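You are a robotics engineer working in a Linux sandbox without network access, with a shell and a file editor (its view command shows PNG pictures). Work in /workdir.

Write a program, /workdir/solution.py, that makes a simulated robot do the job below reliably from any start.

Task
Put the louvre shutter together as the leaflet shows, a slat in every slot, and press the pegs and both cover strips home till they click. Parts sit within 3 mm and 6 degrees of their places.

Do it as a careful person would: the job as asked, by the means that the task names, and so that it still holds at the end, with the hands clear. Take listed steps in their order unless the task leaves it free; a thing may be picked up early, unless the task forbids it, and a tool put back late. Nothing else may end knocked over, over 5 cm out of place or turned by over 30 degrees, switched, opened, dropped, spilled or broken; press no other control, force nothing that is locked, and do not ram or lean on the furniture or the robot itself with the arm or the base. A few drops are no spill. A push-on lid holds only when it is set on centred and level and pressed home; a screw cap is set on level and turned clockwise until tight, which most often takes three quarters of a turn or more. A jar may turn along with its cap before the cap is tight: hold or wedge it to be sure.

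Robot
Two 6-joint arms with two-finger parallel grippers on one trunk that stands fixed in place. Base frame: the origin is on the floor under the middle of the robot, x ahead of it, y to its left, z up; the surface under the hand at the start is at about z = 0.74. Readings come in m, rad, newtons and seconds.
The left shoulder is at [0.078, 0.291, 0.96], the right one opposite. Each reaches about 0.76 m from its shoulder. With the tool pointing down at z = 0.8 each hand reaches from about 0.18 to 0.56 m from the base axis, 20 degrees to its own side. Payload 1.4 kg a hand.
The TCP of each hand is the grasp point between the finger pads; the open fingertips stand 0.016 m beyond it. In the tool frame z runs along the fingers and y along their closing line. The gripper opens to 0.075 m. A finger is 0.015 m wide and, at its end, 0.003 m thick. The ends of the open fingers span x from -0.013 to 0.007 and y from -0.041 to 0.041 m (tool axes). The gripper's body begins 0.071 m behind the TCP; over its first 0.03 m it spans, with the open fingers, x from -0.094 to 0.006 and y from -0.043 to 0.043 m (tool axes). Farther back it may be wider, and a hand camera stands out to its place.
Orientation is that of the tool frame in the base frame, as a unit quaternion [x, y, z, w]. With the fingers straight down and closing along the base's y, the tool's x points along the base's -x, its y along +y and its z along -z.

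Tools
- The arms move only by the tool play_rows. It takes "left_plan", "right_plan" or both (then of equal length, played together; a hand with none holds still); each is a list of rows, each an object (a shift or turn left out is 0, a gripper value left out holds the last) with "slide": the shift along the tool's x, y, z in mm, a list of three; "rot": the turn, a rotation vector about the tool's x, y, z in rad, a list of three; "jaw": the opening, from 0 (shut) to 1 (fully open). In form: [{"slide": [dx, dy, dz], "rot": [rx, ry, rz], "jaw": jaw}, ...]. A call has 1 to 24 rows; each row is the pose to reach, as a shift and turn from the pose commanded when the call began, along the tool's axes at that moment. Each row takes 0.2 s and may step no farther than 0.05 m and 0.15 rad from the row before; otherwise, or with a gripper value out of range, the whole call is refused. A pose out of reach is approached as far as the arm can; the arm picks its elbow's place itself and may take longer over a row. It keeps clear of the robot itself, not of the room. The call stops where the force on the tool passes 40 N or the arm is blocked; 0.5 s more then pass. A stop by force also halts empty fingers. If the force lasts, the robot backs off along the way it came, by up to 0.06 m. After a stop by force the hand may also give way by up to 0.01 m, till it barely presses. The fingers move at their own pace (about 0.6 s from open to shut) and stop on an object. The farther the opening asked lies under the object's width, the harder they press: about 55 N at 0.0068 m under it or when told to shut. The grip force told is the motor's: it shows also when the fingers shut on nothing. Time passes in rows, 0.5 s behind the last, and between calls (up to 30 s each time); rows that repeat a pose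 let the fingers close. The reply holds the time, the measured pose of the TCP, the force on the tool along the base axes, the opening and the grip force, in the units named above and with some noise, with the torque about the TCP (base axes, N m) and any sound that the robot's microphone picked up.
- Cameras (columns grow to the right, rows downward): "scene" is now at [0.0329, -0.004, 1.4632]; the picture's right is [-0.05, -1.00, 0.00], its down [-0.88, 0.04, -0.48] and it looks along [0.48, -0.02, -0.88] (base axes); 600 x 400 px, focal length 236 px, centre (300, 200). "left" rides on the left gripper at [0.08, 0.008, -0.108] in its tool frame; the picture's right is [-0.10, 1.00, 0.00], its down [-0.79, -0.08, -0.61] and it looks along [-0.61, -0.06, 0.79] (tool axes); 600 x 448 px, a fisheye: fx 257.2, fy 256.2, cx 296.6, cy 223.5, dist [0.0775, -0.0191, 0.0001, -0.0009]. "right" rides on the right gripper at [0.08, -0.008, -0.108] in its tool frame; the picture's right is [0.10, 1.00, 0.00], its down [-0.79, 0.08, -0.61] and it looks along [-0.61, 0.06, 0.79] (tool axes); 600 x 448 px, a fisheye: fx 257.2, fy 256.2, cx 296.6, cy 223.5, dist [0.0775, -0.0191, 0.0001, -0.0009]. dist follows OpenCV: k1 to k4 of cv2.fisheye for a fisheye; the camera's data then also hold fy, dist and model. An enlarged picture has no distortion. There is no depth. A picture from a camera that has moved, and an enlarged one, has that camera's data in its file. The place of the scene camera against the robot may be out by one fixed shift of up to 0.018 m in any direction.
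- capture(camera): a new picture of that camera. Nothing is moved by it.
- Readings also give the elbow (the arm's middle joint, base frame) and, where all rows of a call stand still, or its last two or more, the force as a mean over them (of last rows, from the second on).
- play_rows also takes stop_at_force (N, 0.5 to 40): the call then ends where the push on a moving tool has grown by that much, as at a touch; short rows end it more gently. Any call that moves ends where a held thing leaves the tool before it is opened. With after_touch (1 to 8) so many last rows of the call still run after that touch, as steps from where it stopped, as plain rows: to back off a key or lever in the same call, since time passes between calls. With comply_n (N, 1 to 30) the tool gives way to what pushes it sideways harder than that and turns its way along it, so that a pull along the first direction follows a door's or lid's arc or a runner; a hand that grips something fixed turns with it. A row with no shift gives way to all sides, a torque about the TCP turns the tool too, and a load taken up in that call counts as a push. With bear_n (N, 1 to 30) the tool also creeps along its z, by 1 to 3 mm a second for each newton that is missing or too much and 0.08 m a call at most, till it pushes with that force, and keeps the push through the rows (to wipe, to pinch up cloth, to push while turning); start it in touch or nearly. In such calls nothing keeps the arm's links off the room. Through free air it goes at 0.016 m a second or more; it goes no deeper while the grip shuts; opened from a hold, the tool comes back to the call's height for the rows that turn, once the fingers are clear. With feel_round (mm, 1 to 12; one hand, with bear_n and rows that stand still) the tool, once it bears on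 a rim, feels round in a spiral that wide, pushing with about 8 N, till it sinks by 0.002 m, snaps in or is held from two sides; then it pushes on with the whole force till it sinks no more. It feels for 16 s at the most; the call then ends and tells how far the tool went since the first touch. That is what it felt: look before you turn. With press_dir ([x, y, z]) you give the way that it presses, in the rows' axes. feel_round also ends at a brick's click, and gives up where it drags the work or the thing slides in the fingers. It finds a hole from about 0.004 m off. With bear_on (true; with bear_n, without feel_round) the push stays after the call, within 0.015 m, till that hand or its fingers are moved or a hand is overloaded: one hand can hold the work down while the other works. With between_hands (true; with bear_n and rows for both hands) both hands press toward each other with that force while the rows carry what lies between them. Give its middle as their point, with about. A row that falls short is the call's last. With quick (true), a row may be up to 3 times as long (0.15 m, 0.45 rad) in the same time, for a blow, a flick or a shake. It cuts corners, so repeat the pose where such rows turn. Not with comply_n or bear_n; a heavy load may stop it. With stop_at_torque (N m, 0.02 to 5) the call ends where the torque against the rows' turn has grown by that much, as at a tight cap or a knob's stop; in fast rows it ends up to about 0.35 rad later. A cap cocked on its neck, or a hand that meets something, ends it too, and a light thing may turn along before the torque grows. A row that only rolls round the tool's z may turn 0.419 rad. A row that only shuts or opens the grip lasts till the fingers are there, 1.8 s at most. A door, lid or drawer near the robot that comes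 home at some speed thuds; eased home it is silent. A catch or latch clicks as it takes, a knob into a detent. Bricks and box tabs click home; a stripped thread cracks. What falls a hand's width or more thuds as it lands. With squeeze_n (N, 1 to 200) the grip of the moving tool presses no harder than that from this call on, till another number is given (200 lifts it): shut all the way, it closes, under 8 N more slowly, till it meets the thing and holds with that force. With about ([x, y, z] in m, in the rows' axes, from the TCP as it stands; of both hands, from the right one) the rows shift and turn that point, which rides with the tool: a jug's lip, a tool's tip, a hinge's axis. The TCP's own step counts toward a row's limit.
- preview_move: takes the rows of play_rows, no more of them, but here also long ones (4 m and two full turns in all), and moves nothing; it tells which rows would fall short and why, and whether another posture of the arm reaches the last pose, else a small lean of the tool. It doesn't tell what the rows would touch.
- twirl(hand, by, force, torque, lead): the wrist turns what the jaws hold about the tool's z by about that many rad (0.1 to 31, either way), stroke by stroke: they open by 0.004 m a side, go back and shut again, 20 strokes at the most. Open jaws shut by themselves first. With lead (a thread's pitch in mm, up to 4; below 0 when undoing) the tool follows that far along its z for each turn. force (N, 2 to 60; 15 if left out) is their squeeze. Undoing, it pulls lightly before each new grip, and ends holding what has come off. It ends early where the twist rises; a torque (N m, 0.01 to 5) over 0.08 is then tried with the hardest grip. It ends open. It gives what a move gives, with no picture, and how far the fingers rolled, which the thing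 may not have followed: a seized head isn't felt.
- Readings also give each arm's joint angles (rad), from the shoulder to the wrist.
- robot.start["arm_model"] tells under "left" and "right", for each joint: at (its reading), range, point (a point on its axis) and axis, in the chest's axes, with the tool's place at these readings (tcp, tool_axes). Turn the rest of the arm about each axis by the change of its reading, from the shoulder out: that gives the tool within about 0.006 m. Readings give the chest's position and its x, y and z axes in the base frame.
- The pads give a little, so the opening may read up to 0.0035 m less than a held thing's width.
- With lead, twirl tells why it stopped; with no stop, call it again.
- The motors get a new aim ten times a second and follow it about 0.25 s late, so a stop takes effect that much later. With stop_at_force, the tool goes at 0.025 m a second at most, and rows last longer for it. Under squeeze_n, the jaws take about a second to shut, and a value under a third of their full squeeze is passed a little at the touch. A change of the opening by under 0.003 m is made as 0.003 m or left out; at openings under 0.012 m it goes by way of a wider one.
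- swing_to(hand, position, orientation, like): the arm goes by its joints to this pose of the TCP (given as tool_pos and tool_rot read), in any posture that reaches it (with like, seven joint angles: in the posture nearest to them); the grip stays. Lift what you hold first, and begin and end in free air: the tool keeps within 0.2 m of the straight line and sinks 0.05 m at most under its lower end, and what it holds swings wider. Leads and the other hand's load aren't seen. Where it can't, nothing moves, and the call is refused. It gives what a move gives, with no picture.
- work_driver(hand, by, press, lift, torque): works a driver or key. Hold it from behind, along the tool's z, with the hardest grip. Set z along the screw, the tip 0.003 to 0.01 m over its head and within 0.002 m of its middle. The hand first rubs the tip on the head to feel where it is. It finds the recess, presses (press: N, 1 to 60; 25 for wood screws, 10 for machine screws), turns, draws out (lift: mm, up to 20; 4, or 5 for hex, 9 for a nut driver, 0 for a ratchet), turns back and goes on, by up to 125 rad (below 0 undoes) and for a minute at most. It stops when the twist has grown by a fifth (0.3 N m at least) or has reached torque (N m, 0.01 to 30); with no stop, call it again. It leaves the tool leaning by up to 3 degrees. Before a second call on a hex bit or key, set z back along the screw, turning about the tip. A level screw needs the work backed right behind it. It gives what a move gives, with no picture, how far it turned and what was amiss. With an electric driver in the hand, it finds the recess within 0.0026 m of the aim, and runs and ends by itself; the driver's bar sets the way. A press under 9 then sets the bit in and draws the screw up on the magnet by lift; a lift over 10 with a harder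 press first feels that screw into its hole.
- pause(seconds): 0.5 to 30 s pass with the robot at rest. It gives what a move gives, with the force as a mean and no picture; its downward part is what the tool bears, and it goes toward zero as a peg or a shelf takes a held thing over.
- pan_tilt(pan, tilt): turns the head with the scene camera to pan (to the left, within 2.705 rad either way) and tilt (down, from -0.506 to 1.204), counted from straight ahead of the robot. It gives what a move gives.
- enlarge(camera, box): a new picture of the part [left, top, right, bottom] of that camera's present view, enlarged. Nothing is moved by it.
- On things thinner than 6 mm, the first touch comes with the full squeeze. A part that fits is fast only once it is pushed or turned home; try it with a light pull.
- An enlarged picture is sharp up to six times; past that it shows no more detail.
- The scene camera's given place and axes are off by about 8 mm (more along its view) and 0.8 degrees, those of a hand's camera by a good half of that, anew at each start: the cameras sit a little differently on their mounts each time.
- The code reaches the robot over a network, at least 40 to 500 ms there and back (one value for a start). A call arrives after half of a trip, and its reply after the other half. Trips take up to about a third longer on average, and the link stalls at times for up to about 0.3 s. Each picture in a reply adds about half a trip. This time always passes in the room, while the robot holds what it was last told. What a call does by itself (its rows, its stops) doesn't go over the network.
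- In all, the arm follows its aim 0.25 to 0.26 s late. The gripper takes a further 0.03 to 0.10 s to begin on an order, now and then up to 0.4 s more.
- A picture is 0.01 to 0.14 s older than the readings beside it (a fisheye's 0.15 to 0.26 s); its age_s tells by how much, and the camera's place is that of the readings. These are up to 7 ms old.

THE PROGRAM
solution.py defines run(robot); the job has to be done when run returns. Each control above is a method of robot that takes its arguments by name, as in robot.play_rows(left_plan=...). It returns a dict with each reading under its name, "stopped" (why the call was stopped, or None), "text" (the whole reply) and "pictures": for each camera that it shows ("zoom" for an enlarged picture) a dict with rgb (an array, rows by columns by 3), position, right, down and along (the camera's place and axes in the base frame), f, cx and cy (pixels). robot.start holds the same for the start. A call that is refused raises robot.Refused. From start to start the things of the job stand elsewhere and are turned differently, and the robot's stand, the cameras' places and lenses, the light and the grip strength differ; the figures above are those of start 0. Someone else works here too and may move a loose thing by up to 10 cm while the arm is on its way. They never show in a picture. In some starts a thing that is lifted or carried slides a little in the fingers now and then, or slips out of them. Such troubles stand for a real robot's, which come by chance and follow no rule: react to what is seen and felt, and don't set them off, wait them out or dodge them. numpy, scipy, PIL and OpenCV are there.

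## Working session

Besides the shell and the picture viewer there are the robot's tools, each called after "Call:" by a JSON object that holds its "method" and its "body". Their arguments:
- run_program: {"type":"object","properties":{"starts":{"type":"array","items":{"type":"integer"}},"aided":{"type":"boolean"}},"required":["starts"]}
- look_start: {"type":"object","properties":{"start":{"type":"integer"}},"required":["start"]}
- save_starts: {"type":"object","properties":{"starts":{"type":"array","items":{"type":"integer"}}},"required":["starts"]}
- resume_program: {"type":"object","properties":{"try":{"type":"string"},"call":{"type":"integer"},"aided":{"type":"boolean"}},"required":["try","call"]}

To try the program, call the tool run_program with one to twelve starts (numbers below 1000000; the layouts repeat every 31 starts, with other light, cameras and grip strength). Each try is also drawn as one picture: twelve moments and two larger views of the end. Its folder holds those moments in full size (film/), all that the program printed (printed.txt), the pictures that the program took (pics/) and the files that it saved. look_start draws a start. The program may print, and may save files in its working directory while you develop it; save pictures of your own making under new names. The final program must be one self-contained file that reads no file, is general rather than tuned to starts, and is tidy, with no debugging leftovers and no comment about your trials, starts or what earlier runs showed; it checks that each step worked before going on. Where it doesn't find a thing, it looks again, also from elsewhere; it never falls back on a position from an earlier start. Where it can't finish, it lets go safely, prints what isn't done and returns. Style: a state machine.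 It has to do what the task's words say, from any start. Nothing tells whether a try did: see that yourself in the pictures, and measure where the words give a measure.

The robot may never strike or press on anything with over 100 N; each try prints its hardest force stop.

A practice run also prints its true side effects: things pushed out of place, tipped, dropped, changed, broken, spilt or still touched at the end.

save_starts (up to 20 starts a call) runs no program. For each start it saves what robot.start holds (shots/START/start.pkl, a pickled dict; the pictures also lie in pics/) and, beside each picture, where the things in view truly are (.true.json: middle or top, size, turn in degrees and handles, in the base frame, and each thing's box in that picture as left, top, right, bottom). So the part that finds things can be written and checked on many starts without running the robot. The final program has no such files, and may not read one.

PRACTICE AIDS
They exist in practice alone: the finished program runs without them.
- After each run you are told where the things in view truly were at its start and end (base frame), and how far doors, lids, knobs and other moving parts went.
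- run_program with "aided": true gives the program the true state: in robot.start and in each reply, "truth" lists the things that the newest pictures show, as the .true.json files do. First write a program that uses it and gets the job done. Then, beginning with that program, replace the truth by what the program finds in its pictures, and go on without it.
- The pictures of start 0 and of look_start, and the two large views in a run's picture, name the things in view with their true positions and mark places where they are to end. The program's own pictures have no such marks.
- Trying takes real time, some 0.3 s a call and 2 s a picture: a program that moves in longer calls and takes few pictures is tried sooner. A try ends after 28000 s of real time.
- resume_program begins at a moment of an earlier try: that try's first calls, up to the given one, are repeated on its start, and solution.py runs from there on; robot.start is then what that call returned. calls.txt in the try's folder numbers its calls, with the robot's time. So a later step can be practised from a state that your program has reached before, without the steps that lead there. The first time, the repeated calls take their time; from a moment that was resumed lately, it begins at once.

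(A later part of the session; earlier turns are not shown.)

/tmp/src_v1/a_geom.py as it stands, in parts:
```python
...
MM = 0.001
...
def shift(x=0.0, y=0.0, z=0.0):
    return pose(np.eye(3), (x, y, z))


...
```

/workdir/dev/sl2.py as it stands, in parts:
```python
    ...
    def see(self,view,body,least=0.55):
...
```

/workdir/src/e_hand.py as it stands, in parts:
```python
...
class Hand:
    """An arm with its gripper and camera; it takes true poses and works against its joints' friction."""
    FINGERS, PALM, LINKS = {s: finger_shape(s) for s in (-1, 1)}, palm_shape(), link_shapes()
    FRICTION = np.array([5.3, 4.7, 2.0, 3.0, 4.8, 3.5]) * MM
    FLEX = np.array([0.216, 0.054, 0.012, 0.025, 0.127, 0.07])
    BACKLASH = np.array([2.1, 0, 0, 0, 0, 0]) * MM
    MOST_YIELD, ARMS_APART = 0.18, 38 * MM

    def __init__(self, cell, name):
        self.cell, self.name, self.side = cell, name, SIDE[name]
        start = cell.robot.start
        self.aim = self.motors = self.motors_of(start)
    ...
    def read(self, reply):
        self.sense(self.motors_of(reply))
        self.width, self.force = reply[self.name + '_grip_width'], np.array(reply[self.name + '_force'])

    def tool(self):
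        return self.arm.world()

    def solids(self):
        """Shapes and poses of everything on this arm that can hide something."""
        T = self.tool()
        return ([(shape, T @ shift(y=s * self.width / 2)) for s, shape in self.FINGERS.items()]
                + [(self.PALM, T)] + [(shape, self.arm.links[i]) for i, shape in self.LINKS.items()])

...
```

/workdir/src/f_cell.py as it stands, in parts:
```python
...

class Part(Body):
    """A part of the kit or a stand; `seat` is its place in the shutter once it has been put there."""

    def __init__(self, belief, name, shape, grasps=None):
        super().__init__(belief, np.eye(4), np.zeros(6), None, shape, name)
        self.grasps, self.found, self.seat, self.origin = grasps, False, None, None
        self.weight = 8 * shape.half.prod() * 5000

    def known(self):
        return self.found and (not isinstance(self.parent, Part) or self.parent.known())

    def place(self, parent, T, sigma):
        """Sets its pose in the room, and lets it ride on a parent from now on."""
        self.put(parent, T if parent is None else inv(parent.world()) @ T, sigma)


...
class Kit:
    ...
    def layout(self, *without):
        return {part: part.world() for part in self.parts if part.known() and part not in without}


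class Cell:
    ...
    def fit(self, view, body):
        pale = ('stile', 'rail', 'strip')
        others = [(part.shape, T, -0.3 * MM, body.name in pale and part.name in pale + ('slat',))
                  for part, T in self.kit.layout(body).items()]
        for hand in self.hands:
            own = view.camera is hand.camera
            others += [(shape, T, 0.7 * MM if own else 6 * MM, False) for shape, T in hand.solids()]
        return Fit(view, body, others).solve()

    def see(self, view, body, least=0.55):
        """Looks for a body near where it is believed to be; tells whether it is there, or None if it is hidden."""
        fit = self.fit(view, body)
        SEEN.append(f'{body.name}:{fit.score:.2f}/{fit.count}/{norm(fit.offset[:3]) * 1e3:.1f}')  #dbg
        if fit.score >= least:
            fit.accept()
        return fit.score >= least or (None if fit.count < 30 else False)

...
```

```bash
cd /workdir && cat src/i_work.py src/j_job.py dev/hooks.py
```

```text
# ---------------------------------------------------------------- the hands' skills

HOVER = 0.07
PRESS = (16, 22, 28, 34)
SHOVED = on_plane(3 * MM, 0.02)


class Worker:
    """Takes, carries and presses parts, looking with the hand's camera before each fine move."""

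    def __init__(self, cell, planner):
        self.cell, self.kit, self.planner = cell, cell.kit, planner

    def travel(self, hand, goal, jaw=None):
        hand.go(self.planner.route(hand, goal), jaw=jaw, hold=2)

    def hover(self, hand, T, jaw=None):
        self.travel(hand, raised(hand.arm.joints_for(T), HOVER), jaw)

    def park(self, hand):
        if np.abs(hand.arm.q - hand.rest).max() > 0.1:
            self.travel(hand, hand.rest)

    def withdraw(self, hand):
        """Takes a hand out of close quarters by the way it came."""
        way_out, hand.way_out = hand.way_out, None
        if way_out:
            hand.relax()
            hand.line(*way_out, learn=0, hold=2)

    def look(self, hand, parts, around=None):
        """Tells for each part whether the hand's camera sees it where it is believed to be."""
        view = self.cell.hand_view(hand, around)
        SEEN.clear()  #dbg
        seen = {part: self.cell.see(view, part) for part in parts}
        print(NCALL[0], hand.name[0], 'look', *SEEN)  #dbg
        return seen

    def calibrate(self, hand):
        """Finds the errors of an arm and its camera from a first look at the bars."""
        self.cell.find_fingers(hand)
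        bars = [bar for bar in self.kit.bars if bar.known()]
        for y in (0.1, 0.2, 0.0):
            self.travel(hand, hand.arm.joints_for(tool_down(0, (0.42, y * hand.side, 0.88))))
            view = self.cell.hand_view(hand)
            fits = sorted((self.cell.fit(view, bar) for bar in bars), key=lambda fit: -fit.score * fit.count ** 0.5)
            SEEN.clear()  #dbg
            seen = [self.cell.see(view, fit.body, 0.6) for fit in fits if fit.count > 30]
            print(NCALL[0], 'calibrate', *SEEN)  #dbg
            hand.calibrated = seen.count(True) > 1
            if hand.calibrated:
                return
        raise Setback(f'the {hand.name} camera does not find the bars')

    def neighbours(self, part):
        """The part and those next to it, to steady the belief before the part itself is looked at."""
        mates = [p for p in self.kit.carried_by(part.parent) if part.parent and p is not part]
        mates.sort(key=lambda p: norm((p.world() - part.world())[:3, 3]))
        return [part.parent] * (part.parent is self.kit.holder) + [part] + mates[:2]

    def landmarks(self, seat):
        """What shows where a seat is."""
        if seat.host not in self.kit.bars:
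            return [seat.host] * bool(seat.host.shape.pieces) + self.kit.carried_by(seat.host)[:3]
        return sorted((part for part in self.kit.bars if part.seat), key=lambda part: part is not seat.host)

    @staticmethod
    def surroundings(part, margin):
        """Points round a peg, for an enlarged picture; larger parts need none."""
        if part.name == 'peg':
            return apply(part.world(), block(part.shape.half + margin * np.array([1, 1, 0.3])))
        return None

    def fetch(self, move):
        hand, part, small = move.hand, move.part, move.part not in self.kit.bars

        def goal(out):
            return part.world() @ move.first_turn @ move.taken @ shift(z=-out)

        clear = (17 if small else 31) * MM
        self.hover(hand, goal(clear), move.opening)
        if not self.look(hand, self.neighbours(part))[part]:
            raise Setback(f'the {part.name} is not where it was')
        hand.line(goal(clear + 7 * MM), goal(clear), hold=2)
        if not self.look(hand, [part], self.surroundings(part, 22 * MM))[part]:
            raise Setback(f'the {part.name} is not between the fingers')
        hand.way_out = [goal(clear)]
        hand.line(goal(clear - 2 * MM), goal(0), pace=6 * MM, learn=0)
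        miss = twist(goal(0), hand.tool())
        say(hand, 'at grasp', mm(miss))  #dbg
        if norm(miss[:3]) > 5 * MM:
            raise Setback(f'the fingers do not get round the {part.name}')
        gently = small and abs(move.roll) > 0.15
        hand.grip(SHUT, 2 if gently else 200)
        part.origin = Seat(part.name, part.parent, part.T @ move.first_turn, -EZ, 12)
        sigma = np.array([1.2, 0.3, 0.8 + 10 * abs(move.roll), 8, 15, 5]) * MM
        part.put(hand.arm, inv(move.held @ from_twist(miss * (1, 0, 1, 0, 1, 0))), sigma)
        hand.held, hand.way_out = part, None
        hand.line(shift(z=26 * MM) @ hand.tool(), pace=7 * MM)
        if gently:
            hand.grip(SHUT)
        self.check_grip(hand)
        if part.name == 'strip':
            self.look(hand, [part])

    def holds(self, hand):
        return -3.5 * MM < hand.width - 2 * hand.held.shape.half[1] < 2 * MM

    def check_grip(self, hand):
        if not self.holds(hand):
            raise Setback(f'the {hand.held.name} is not in the fingers')

    def release(self, hand, parent, T, sigma):
        """Lets the held part go, believing it at a pose, and draws the fingers back."""
        part = hand.held
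        hand.relax()
        part.place(parent, T, sigma)
        hand.held = hand.way_out = None
        hand.grip(2 * part.shape.half[1] + (7 if part.name == 'slat' else 12) * MM)
        hand.line(hand.tool() @ shift(z=-(36 if part in self.kit.bars else 20) * MM), learn=0, hold=2)

    def lay(self, hand, target):
        """Lays the held bar down."""
        part = hand.held

        def goal(up):
            return shift(z=up) @ target @ inv(part.T)

        self.hover(hand, goal(20 * MM))
        self.check_grip(hand)
        part.doubt(Fitting.SLIP)
        self.look(hand, [part])
        hand.line(goal(15 * MM), goal(6 * MM))
        hand.line(goal(0), pace=4 * MM, force=-(1.5 + part.weight) * EZ, learn=0)
        say(hand, 'laid', mm(twist(goal(0), hand.tool())))  #dbg
        T = part.world()
        self.release(hand, None, flat(*T[:2, 3], target[2, 3], yaw_of(T)), SHOVED)
        if not self.look(hand, [part])[part]:
            raise Setback(f'the {part.name} is not where it was laid')

    def touch(self, hand, part, local, landmarks):
        """Sets the shut fingers on a part."""
        def goal(out):
            return part.world() @ local @ shift(z=-out)

        self.hover(hand, goal(12 * MM), SHUT)
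        if self.look(hand, landmarks)[landmarks[0]] is False:
            raise Setback(f'the {landmarks[0].name} is not where it was')
        hand.line(goal(14 * MM), goal(6 * MM))
        hand.way_out = [goal(22 * MM)]
        hand.line(goal(4 * MM), goal(-3 * MM), pace=4 * MM, learn=0)

    def brace(self, hand, seat, bulks):
        """Holds the first stile down with a hand's fingertips, if the other arm leaves room for it."""
        cost, local = self.planner.bracing(hand, seat, self.kit.layout(self.cell.other(hand).held), bulks)
        print('brace', round(cost, 1), mm(local[:3, 3]))  #dbg
        if np.isfinite(cost):
            self.touch(hand, seat.host, local, self.landmarks(seat))
            hand.push(hand.tool(), -22 * EZ)
            say(hand, 'braced', mm(twist(seat.host.world() @ local, hand.tool())))  #dbg
            seat.host.doubt(on_plane(1.5 * MM, 0.008))
        return bool(np.isfinite(cost))

    def tamp(self, seat, x, forces):
        """Presses on a part with the fingertips, ever harder till it snaps; tells how far it then stands out."""
        part, layout, snaps = seat.part, self.kit.layout(), self.cell.snaps
        spot = shift(x, 0, part.shape.half[2])
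        yaws = (0, np.pi) if part.name == 'slat' else ALL_ROUND
        options = [(*self.planner.fingering(hand, part.world(), spot[None], np.zeros(1), layout, yaws=yaws), hand)
                   for hand in self.cell.hands]
        cost, local, hand = min(options, key=lambda option: option[0])
        if np.isinf(cost):
            raise Setback(f'no hand gets at the {part.name}')
        self.park(self.cell.other(hand))
        self.touch(hand, part, local, self.landmarks(seat) + [part])
        home = self.kit.seat_pose(seat) @ seat.turn @ local

        def proud():
            return (apply(home, FINGERTIP * EZ) - apply(hand.tool(), FINGERTIP * EZ)) @ seat.direction()

        for force in forces:
            if self.cell.snaps == snaps:
                hand.push(shift(*(3 * MM - proud()) * seat.direction()) @ home, force * seat.direction())
                say(hand, 'tamped', force, mm(proud()), mm(twist(home, hand.tool())))  #dbg
        seat.snaps += self.cell.snaps - snaps
        left = proud()
        self.withdraw(hand)
        part.doubt(np.array([0, 0, 4 * MM, 0, 0.02 * (part.name != 'peg'), 0]))
        self.look(hand, self.landmarks(seat) + [part])
        print('   to go', mm(self.kit.to_go(seat, part)))  #dbg
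        return left


class Fitting:
    """Brings the part that a hand holds into a seat."""
    SLIP = np.array([2.5, 0, 1.0, 0, 25, 0]) * MM
    LIGHT_PUSH = {'rail': 4, 'stile': 5, 'slat': 2.5, 'peg': 4, 'strip': 4}
    BITE = {'rail': 6 * MM, 'stile': 6 * MM, 'slat': 7 * MM, 'peg': 6 * MM, 'strip': 4 * MM}
    PROBES = np.array([0, 0, 1.8, -1.8, 3, -3]) * MM

    def __init__(self, worker, hand, seat, last_turn):
        self.worker, self.kit, self.cell, self.hand, self.seat = worker, worker.kit, worker.cell, hand, seat
        self.part, seat.turn, self.eyes = hand.held, last_turn, [hand]
        self.base = seat.host.parent or seat.host
        self.level, self.in_shutter = self.part in self.kit.bars, self.base in self.kit.bars
        self.bias, self.braced, self.entered = np.zeros(3), False, False

    def goal(self, out):
        """The tool's pose with the part that far out; a slight lean is let be, as mending it stirs up friction."""
        part, seat = self.part, self.seat
        T = shift(*self.bias) @ self.kit.seat_pose(seat, self.entered) @ seat.outside(out) @ seat.turn
        most = np.array([0.012, 0.01, min(0.25 * MM / part.shape.half[0], 0.012)])
        lean, foot = np.clip(twist(T, part.world())[3:], -most, most), shift(z=-part.shape.half[2])
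        return T @ foot @ turn(*lean) @ inv(foot) @ inv(part.T)

    def to_go(self):
        return self.kit.to_go(self.seat, self.part)

    def look(self):
        for eye in self.eyes:
            self.worker.look(eye, [self.part] + self.worker.landmarks(self.seat),
                             self.worker.surroundings(self.part, 35 * MM))

    def arrive(self):
        hand, seat, worker = self.hand, self.seat, self.worker
        worker.hover(hand, shift(z=25 * MM * self.level) @ self.goal(seat.depth + 8 * MM))
        worker.check_grip(hand)
        self.part.doubt(self.SLIP)
        if worker.look(hand, [self.part] + worker.landmarks(seat)).get(seat.host) is False:
            raise Setback(f'the {seat.host.name} is not where it was')
        if self.level:
            other = self.cell.other(hand)
            bulks = [hand.bulk(T) for T in (None, self.goal(seat.depth), self.goal(0))]
            self.braced = worker.brace(other, seat, bulks)
            self.eyes += [other] * self.braced
            hand.line(shift(z=8 * MM) @ self.goal(seat.depth + 11 * MM))

    def slide(self, until, most):
        """Slides the part on, pushing as hard as it needs up to a limit; tells whether it got there.

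        Bars slide on the bench, which brings them to the height of their mates.
        """
        hand, way = self.hand, self.seat.direction()
        bearing = (1 + self.part.weight) * self.level
        stiffness, force, stride = 1 / (hand.give(way) ** 2 @ STIFFNESS), 0.3 * bearing, 15 * MM
        for _ in range(12):
            before = self.to_go()
            if before < until + MM:
                return True
            aim = max(before - stride, until - MM)
            hand.line(self.goal(before - MM), self.goal(aim), force=force * way - bearing * EZ, pace=4 * MM, learn=0)
            after = self.to_go()
            say(hand, 'slide', round(force, 1), mm(after), mm(twist(self.goal(after), hand.tool())))  #dbg
            if force >= most and before - after < MM:
                break
            force = np.clip(force + max(stiffness * (after - aim), 1.2 * (before - after < MM)), 0, most)
            stride = np.clip(2 * (before - after), 3 * MM, 15 * MM) if force < most else 4 * MM
        return self.to_go() < until + MM

    def enter(self):
        """Tries the seat's mouth; where the part meets the rim, it looks, backs off and tries a little aside."""
        hand, seat, name = self.hand, self.seat, self.part.name
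        ready = seat.depth + 4 * MM
        ramp = unit(np.cross(np.cross(-EZ, seat.direction()), seat.direction())) * (name == 'slat')
        for probe in self.PROBES:
            along = unit(np.cross(hand.tool()[:3, 1], seat.direction()))
            self.bias = probe * along * (not self.level) - 0.8 * MM * ramp
            hand.line(self.goal(ready + 7 * MM), self.goal(ready), pace=7 * MM, learn=0.5 * (not self.level), hold=2)
            self.look()
            say(hand, 'ready', mm(twist(self.goal(ready), hand.tool())))  #dbg
            hand.way_out = [self.goal(ready), shift(z=25 * MM) @ self.goal(ready)]
            if not self.slide(max(seat.depth - self.BITE[name] - 2 * MM, 3 * MM), self.LIGHT_PUSH[name]) or self.level:
                self.base.doubt(SHOVED)
                self.look()
            self.entered = self.to_go() < seat.depth - self.BITE[name]
            if self.entered:
                return
            self.worker.check_grip(hand)
            hand.line(self.goal(ready + 4 * MM), learn=0)
            self.base.doubt(SHOVED / 2)
            self.part.doubt(self.SLIP / 2)
        raise Setback(f'the {name} does not enter its seat')

    def send_home(self):
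        """Pushes the part as far as the fingers can take it; beside a rail they cannot follow a slat."""
        hand, seat, name, way = self.hand, self.seat, self.part.name, self.seat.direction()
        snaps, self.bias = self.cell.snaps, self.bias / 2
        short = {'peg': 4 * MM, 'strip': 3 * MM, 'slat': 21 * MM * (seat is self.kit.slat_seats[-1])}.get(name, 0.0)
        self.slide(short * self.in_shutter, 7 if self.braced else self.LIGHT_PUSH[name] + 1)
        if self.level:
            self.base.doubt(SHOVED)
            self.look()
            hand.push(self.goal(0), (8 if self.braced else 0.5) * way - self.part.weight * EZ)
            say(hand, 'squared', mm(twist(self.goal(0), hand.tool())))  #dbg
        for force in PRESS[:3] if name == 'peg' and self.in_shutter else ():
            if self.cell.snaps == snaps:
                hand.push(self.goal(max(self.to_go() - 3 * MM, 0)), force * way)
                say(hand, 'pressed', force, mm(self.to_go()), mm(twist(self.goal(0), hand.tool())))  #dbg
        seat.snaps = self.cell.snaps - snaps

    def let_go(self):
        """Leaves the part in its seat; tells how far it still had to go."""
        hand, seat, part, worker = self.hand, self.seat, self.part, self.worker
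        left = max(self.to_go(), 0)
        if self.braced:
            hand.relax()
            worker.withdraw(self.eyes[1])
        if self.in_shutter:
            seat.part, part.seat = part, seat
        sigma = np.abs(seat.outside(3 * MM + left / 2)[:3, 3]) + 0.6 * MM
        worker.release(hand, seat.host, self.kit.seat_pose(seat) @ seat.outside(left) @ seat.turn,
                       np.r_[sigma, 0.005, 0.005, 0.012])
        self.base.doubt(on_plane(2 * MM, 0.01))
        seen = [worker.look(eye, worker.landmarks(seat) + [part] * (not self.level))[part] for eye in self.eyes]
        print('   seated', part.name, mm(left), mm(twist(seat.host.world() @ seat.local @ seat.turn, part.world())))  #dbg
        return left, seen


# ---------------------------------------------------------------- the job

class Job:
    """The state machine: each state is a method that does its work and returns the next state."""
    MOST_SETBACKS = 6

    def __init__(self, robot):
        self.cell = Cell(robot)
        self.kit = self.cell.kit
        self.planner = self.worker = self.site = self.seat = self.move = None
        self.setbacks = collections.Counter()

    def run(self, state):
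        while state:
            try:
                state = state()
            except (Setback, self.cell.robot.Refused) as trouble:
                print(f'Setback: {trouble}')
                self.setbacks[self.seat] += 1
                state = self.recover if self.setbacks[self.seat] <= self.MOST_SETBACKS else None

    def clear_view(self):
        """Takes the arms out of the scene camera's view, the left one straight back, as a wall stands beside it."""
        left, right = self.cell.hands
        start, rest = forward(left.side, left.aim), forward(left.side, left.rest)
        left.play([inverse(left.side, between(start, rest, share)) for share in np.linspace(0.1, 1, 10)])
        right.play([right.rest])
        self.cell.call('pan_tilt', pan=-0.08, tilt=1.0)
        self.cell.call('pause', seconds=0.5)
        return self.survey

    def survey(self):
        self.planner = Planner(self.cell, Survey(self.cell).bench)
        self.worker = Worker(self.cell, self.planner)
        missing = [part.name for part in self.kit.parts if part.grasps and not part.known()]
        if missing:
            raise Setback('not found: ' + ', '.join(missing))
        return self.prepare

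    def prepare(self):
        if self.site is None:
            self.site = self.planner.choose_site()
        for hand in self.cell.hands:
            if not hand.calibrated:
                self.worker.calibrate(hand)
                self.worker.park(hand)
        return self.choose

    def choose(self):
        self.seat = next((seat for seat in self.kit.seats if not seat.done), None)
        if self.seat is None:
            return None
        if self.seat.part:
            return self.press_home
        if self.kit.seats[0].part:
            self.site = self.kit.stiles[0].world()
        self.move = self.planner.next_move(self.kit.layout(), self.site, self.seat)
        if self.move is None:
            raise Setback(f'no hand can bring a {self.seat.name} to its place')
        return self.fetch

    def fetch(self):
        self.worker.park(self.cell.other(self.move.hand))
        self.worker.fetch(self.move)
        return self.insert if self.move.seat and self.move.seat.depth else self.lay

    def lay(self):
        move = self.move
        self.worker.lay(move.hand, move.target @ move.last_turn)
        if move.seat:
            move.seat.part, move.part.seat, move.seat.done = move.part, move.seat, True
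        return self.choose

    def insert(self):
        fitting = Fitting(self.worker, self.move.hand, self.seat, self.move.last_turn)
        fitting.arrive()
        fitting.enter()
        fitting.send_home()
        self.left, seen = fitting.let_go()
        return self.press_home

    def press_home(self):
        seat = self.seat
        if seat.name == 'strip':
            for x in (PIN_X, -PIN_X):
                self.worker.tamp(seat, x, PRESS)
        elif seat.name == 'peg' and not seat.snaps:
            self.worker.tamp(seat, 0, PRESS)
        elif seat.name == 'slat' and self.left > 2.5 * MM:
            self.worker.tamp(seat, 0, (2, 3, 4, 4))
        seat.done = True
        return self.choose

    def recover(self):
        """Frees the hands, puts back what they hold, and looks at everything anew."""
        for hand in sorted(self.cell.hands, key=lambda hand: not hand.held) if self.worker else ():
            self.worker.withdraw(hand)
        for hand in sorted(self.cell.hands, key=lambda hand: bool(hand.held)) if self.worker else ():
            if hand.held and self.worker.holds(hand):
                origin = hand.held.origin
                if origin.host is None:
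                    self.worker.lay(hand, origin.local)
                else:
                    fitting = Fitting(self.worker, hand, origin, np.eye(4))
                    fitting.arrive()
                    fitting.enter()
                    fitting.send_home()
                    fitting.let_go()
            elif hand.held:
                on_drop(self, hand)  #dbg
            if hand.held:
                hand.held.put(hand.held.origin.host, hand.held.origin.local, on_plane(2 * MM, 0.02))
                hand.held = None
            self.worker.park(hand)
        return self.survey


def run(robot):
    job = Job(robot)
    job.run(job.clear_view)


# ======== dev hooks
import pickle, time
np.set_printoptions(precision=4, suppress=True, linewidth=170)
WALL=[0,0]; SEEN=[]; LOG=[]; CALLS=[]; NCALL=[0]
def _clean(r): return {k:v for k,v in r.items() if k not in('pictures','arm_model')}
_call=Cell.call
def call(self,control,**a):
    t0=time.time(); r=_call(self,control,**a); NCALL[0]+=1; WALL[0]+=time.time()-t0
    CALLS.append(dict(n=NCALL[0],wall=time.time()-t0,control=control,a=a,r=_clean(r),q={H.name:H.arm.q.copy() for H in self.hands}))
    if r.get('heard'): print(f"[{NCALL[0]}] SOUND",r.get('heard'))
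    if r['stopped']: print(f"[{NCALL[0]}] STOP {r['stopped'][:150]}")
    if 'out of reach' in r['text']: print(f"[{NCALL[0]}] SHORT",[l[50:] for l in r['text'].splitlines() if 'out of reach' in l])
    return r
Cell.call=call
_picture=Cell.picture
def picture(self,camera,box=None):
    t0=time.time(); p=_picture(self,camera,box); NCALL[0]+=1; WALL[1]+=time.time()-t0
    pickle.dump(dict(n=NCALL[0],tag=str(NCALL[0]),cam=camera,box=box,pic=p,r=CALLS[-1]['r'] if CALLS else None),_LOG); _LOG.flush(); return p
Cell.picture=picture
def dump():
    print('wall calls/pics',np.round(WALL),'cpu',round(time.process_time()))
    pickle.dump(CALLS,open('calls.pkl','wb'))
import sys,types,builtins,traceback
_OUT=open('out.txt','w',buffering=1); _LOG=open('logs.pkl','wb')
def print(*a,**k): builtins.print(*a,**k,file=_OUT)
def _alias():
    m=types.ModuleType('<run_path>'); m.__dict__.update(globals()); sys.modules['<run_path>']=m
def say(h,*tag):
    print(NCALL[0],h.name[0],*tag,'F',np.round(h.force,1),'w',round(h.width*1e3,1))
def mm(v): return np.round(np.asarray(v)*1e3,1)
def save_state(j):
    _alias(); c=j.cell; r=c.robot; c.robot=None; o=c.overview; c.overview=None
    pickle.dump((j,NCALL[0]),open(f'state_{NCALL[0]}.pkl','wb')); c.robot=r; c.overview=o
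_choose=Job.choose
def choose(self):
    for s in self.kit.seats:
        if self.setbacks[s]>=SKIP and not s.done and s not in self.kit.frame_seats: s.done=True; print('SKIPPED',s.name)
    if sum(s.done for s in self.kit.seats)>=UNTIL or time.time()-T0>BUDGET: return None
    save_state(self); nxt=_choose(self); m=self.move
    if nxt==self.fetch: print(f'=== {NCALL[0]} t={CALLS[-1]["r"]["time"] if CALLS else 0} wall={time.time()-T0:.0f} seat',self.kit.seats.index(self.seat),m.hand.name,m.part.name,bool(m.seat),round(m.cost,1),'roll',m.roll,'held',mm(m.held[:3,3]),'pitch',np.round(-m.held[0,2],2))
    return nxt
Job.choose=choose
T0=time.time()
def run(robot):
    try:
        if RESUME:
            _alias(); j,NCALL[0]=pickle.load(open(RESUME,'rb')); j.cell.robot=robot; j.cell.scene_view(); j.run(j.choose)
        else:
            j=Job(robot); j.run(j.clear_view)
        print('END',[int(s.done) for s in j.kit.seats])
    except Exception: print(traceback.format_exc())
    dump()

def on_drop(j,hand):
    part,c,w=hand.held,j.cell,j.worker; P=part.world()
    print('DROP',part.name,mm(P[:3,3]))
    hand.held=None; part.put(None,P,on_plane(.002,.02)); part.found=False; w.park(hand); w.park(c.other(hand))
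    at=np.r_[P[:2,3],BAR_Z]; views=[c.scene_view(at+block((.15,.15,.02)))]
    truth=[getattr(c.robot,'capture')(camera='scene').get('truth')]; NCALL[0]+=1
    try:
        w.travel(hand,hand.arm.joints_for(tool_down(0,at+(0,0,.11))),OPENING); views.append(c.hand_view(hand)); w.park(hand)
    except Setback as e: print(e)
    _alias(); r=c.robot; c.robot=None; pickle.dump((j,part,views,truth),open(f'drop_{NCALL[0]}.pkl','wb')); c.robot=r
    if part.origin.host is not None:
        part.put(part.origin.host,part.origin.local,on_plane(.002,.02)); part.found=c.see(views[0],part,.7)
        print('back in place',part.found)
        if not part.found:
            part.put(None,shift(2,2,0),on_plane(.002,.02)); part.grasps=None; part.name='lost'; j.seat.done=True; print('SKIPPED',j.seat.name)
```

```bash
cd /workdir && cp -r src src_ctx8 && python3 - <<'E'
import re
def sub(f,a,b,n=1):
    s=open(f).read(); assert s.count(a)>=1,(f,a); open(f,'w').write(s.replace(a,b) if n==0 else s.replace(a,b,n))
sub('src/e_hand.py','np.array([5.3, 4.7, 2.0, 3.0, 4.8, 3.5]) * MM','np.array([4.9, 7.5, 2.6, 3.5, 4.0, 3.1]) * MM')
sub('src/e_hand.py','''        T = self.tool()
        return ([(shape, T @ shift(y=s * self.width / 2)) for s, shape in self.FINGERS.items()]''','''        T, pad = self.tool(), self.held.shape.half[1] if self.held else self.width / 2
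        return ([(shape, T @ shift(y=s * pad)) for s, shape in self.FINGERS.items()]''')
sub('src/f_cell.py','''        pale = ('stile', 'rail', 'strip')
        others = [(part.shape, T, -0.3 * MM, body.name in pale and part.name in pale + ('slat',))
                  for part, T in self.kit.layout(body).items()]
        for hand in self.hands:
            own = view.camera is hand.camera
            others += [(shape, T, 0.7 * MM if own else 6 * MM, False) for shape, T in hand.solids()]
''','''        """Fits a body to a picture, leaving out edges that are hidden or lie before wood of the same shade."""
        others = [(part.shape, T, -0.3 * MM, {'slat'} != {body.name, part.name} <= PALE)
                  for part, T in self.kit.layout(body).items()]
        for hand in self.hands:
            margin = 6 * MM if view.camera is not hand.camera else 0.2 * MM if body is hand.held else 0.7 * MM
            others += [(shape, T, margin, False) for shape, T in hand.solids()]
''')
sub('src/f_cell.py','''class Part(Body):''','''PALE = {'stile', 'rail', 'slat', 'strip'}


class Part(Body):''')
sub('src/f_cell.py','''    def see(self, view, body, least=0.55):
        """Looks for a body near where it is believed to be; tells whether it is there, or None if it is hidden."""
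        fit = self.fit(view, body)
''','''    def see(self, view, body, least=None):
        """Looks for a body near where it is believed to be; tells whether it is there, or None if it is hidden."""
        fit, least = self.fit(view, body), least or (0.45 if body.name == 'slat' else 0.55)
''')
E
cat dev/sl2.py dev/lib.py dev/seat.sh dev/sum.py; ls runs | tail -12
```

```text
import sys; sys.path.insert(0,'/workdir/dev')
from replay import *
import numpy as np,cv2
run=sys.argv[1]; n0=int(sys.argv[2]); want=[int(a) for a in sys.argv[3:]]
ims=[]
def patch(G,j):
    C=G['Cell']; oldsee=C.see; cur={}
    def see(self,view,body,least=0.55):
        n=G['NCALL'][0]
        fit=self.fit(view,body)
        if fit.score>=least: fit.accept()
        if n in want:
            sc=2
            if n not in cur: cur[n]=cv2.resize(np.uint8(view.rgb),None,fx=sc,fy=sc,interpolation=cv2.INTER_CUBIC); ims.append(cur[n])
            if len(fit.edges):
                px,nn,J=fit.project(fit.offset); w,s=fit.measure(px,nn,3)
                for u,a,b in zip(px,w,s): cv2.circle(cur[n],tuple(np.round((u+.5)*sc-.5).astype(int).tolist()),1,(0,255,0) if b>0 and abs(a)<1 else (255,0,0),-1)
            print(n,body.name,round(fit.score,2),fit.count,np.round(fit.offset*1e3,1),'sig',np.round(np.sqrt(np.diag(np.linalg.inv(np.linalg.inv(fit.cov)+fit.info)))*1e3,1))
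        return fit.score>=least or (None if fit.count<30 else False)
    C.see=see
replay(run,n0,max(want),patch)
cv2.imwrite('/tmp/a.png',np.vstack(ims)[...,::-1])
import glob,pickle,sys,time,json
for _f in sorted(glob.glob('/workdir/src/*.py')): exec(compile(open(_f).read(),_f,'exec'))
SEEN=[]; NCALL=[0]
np.set_printoptions(precision=4,suppress=True,linewidth=170)
def save(ims,cols=1,fn='/tmp/a.png'):
    w=max(i.shape[1] for i in ims); rows=[]
    for k in range(0,len(ims),cols):
        h=max(i.shape[0] for i in ims[k:k+cols]); r=np.zeros((h,w*cols,3),np.uint8)
        for j,i in enumerate(ims[k:k+cols]): r[:i.shape[0],j*w:j*w+i.shape[1]]=np.clip(i,0,255) if i.ndim==3 else np.clip(i,0,255)[...,None]
        rows.append(r)
    cv2.imwrite(fn,np.vstack(rows)[...,::-1])
def log_of(s): return pickle.load(open(f'/workdir/runs/{"011" if s<10 else "012"}_start{s}/log.pkl','rb'))
def draw_fit(im,f,sc=1,col=(0,255,0)):
    if len(f.edges)<1: return im
    px,n,J=f.project(f.offset); w,s=f.measure(px,n,3)
    for u,a,b in zip(px,w,s): cv2.circle(im,tuple(np.round((u+.5)*sc-.5).astype(int).tolist()),1 if sc>1 else 0,col if b>0 and abs(a)<1 else (255,0,0),-1)
    return im
def rectify(v,T,ax,lim,res,at=0):
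    a=np.arange(lim[0],lim[1],res); b=np.arange(lim[2],lim[3],res)[::-1]
    X=np.full((len(b),len(a),3),float(at)); X[...,ax[0]]=a[None]; X[...,ax[1]]=b[:,None]
    u=v.project(apply(T,X)); im=cv2.remap(v.rgb,u[...,0].astype(np.float32),u[...,1].astype(np.float32),cv2.INTER_CUBIC)
    return np.clip(im,0,255).astype(np.uint8),a,b
def grid(im,a,b,step=.005):
    im=im.copy()
    for x in np.arange(np.ceil(a.min()/step),a.max()/step):
        i=int(np.argmin(abs(a-x*step))); im[::4,i]=(0,255,255) if x%2==0 else (0,120,255)
        if x%2==0: cv2.putText(im,f'{x*step*1000:.0f}',(i+1,10),0,.35,(255,255,255))
    for y in np.arange(np.ceil(b.min()/step),b.max()/step):
        i=int(np.argmin(abs(b-y*step))); im[i,::4]=(0,255,255) if y%2==0 else (0,120,255)
        if y%2==0: cv2.putText(im,f'{y*step*1000:.0f}',(1,i-1),0,.35,(255,255,255))
    return im
import types
def load_state(fn):
    m=types.ModuleType('<run_path>'); m.__dict__.update(globals()); sys.modules['<run_path>']=m
    return pickle.load(open(fn,'rb'))[0]
def log_at(run):
    import os
    if os.path.exists(f'/workdir/runs/{run}/log.pkl'): return {l['n']:l for l in pickle.load(open(f'/workdir/runs/{run}/log.pkl','rb'))}
    f=open(f'/workdir/runs/{run}/logs.pkl','rb'); o={}
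    while True:
        try: l=pickle.load(f); o[l['n']]=l
        except EOFError: return o
COLS=[(255,0,0),(0,160,0),(0,0,255),(220,140,0),(160,0,200),(0,170,170),(0,0,0)]
def scatter(series,xl,yl,title='',size=300,line=False):
    im=np.full((size,size,3),255,np.uint8)
    def P(x,y): return int((x-xl[0])/(xl[1]-xl[0])*size),int(size-(y-yl[0])/(yl[1]-yl[0])*size)
    cv2.line(im,P(xl[0],0),P(xl[1],0),(200,200,200)); cv2.line(im,P(0,yl[0]),P(0,yl[1]),(200,200,200)); cv2.rectangle(im,(0,0),(size-1,size-1),(0,0,0))
    for c,(x,y) in zip(itertools.cycle(COLS),series):
        for a,b in zip(x,y):
            if np.isfinite(a+b): cv2.circle(im,P(a,b),2,c,-1)
    cv2.putText(im,f'{title} x{xl} y{yl}',(3,12),0,.38,(0,0,0)); return im
#!/bin/bash
# seat.sh run n  : the log from call n to the next seat
awk -v n="=== $2 " 'index($0,n)==1{p=1;print;next} /^===/{p=0} p' /workdir/runs/$1/out.txt | sed -e 's/ [a-z]*:0.00\/0\/0.0//g' -e 's/  */ /g' -e 's/\[ /[/g' -e 's/ \]/]/g' | cut -c1-150
import sys,re,glob
for d in sorted(glob.glob(f'/workdir/runs/{sys.argv[1]}_*'),key=lambda s:int(s.split('start')[1])):
    print('##',d.split('/')[-1]); cur=None; out=[]
    for l in open(d+'/out.txt'):
        m=re.match(r'=== (\d+) t=([\d.]+) wall=\S+ seat (\d+) (\w)\w+ (\w+) (\w+)',l)
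        if m: out.append(f'{m[1]}:s{m[3]}{m[4]}'+('' if m[6]=='True' else '(aside)'))
        elif ' ready ' in l: out[-1]+='.'
        elif 'SOUND' in l: out[-1]+='*' if 'snap' in l else '~'
        elif 'to go' in l: out[-1]+='T'
        elif l.startswith('Setback'): out.append('!['+l[9:].strip().replace('the ','')+']')
        elif l.startswith(('DROP','SKIPPED','Traceback','END','RESCUE')) or 'SHORT' in l: out.append('<'+l.strip()[:70]+'>')
        elif 'STOP' in l: out.append('<STOP '+l.split('hand):')[-1][:28]+'>')
    print(' '.join(out))
029_start8
030_start3
030_start8
031_start3
032_start0
032_start1
032_start19
032_start2
032_start4
032_start5
032_start6
032_start7
```

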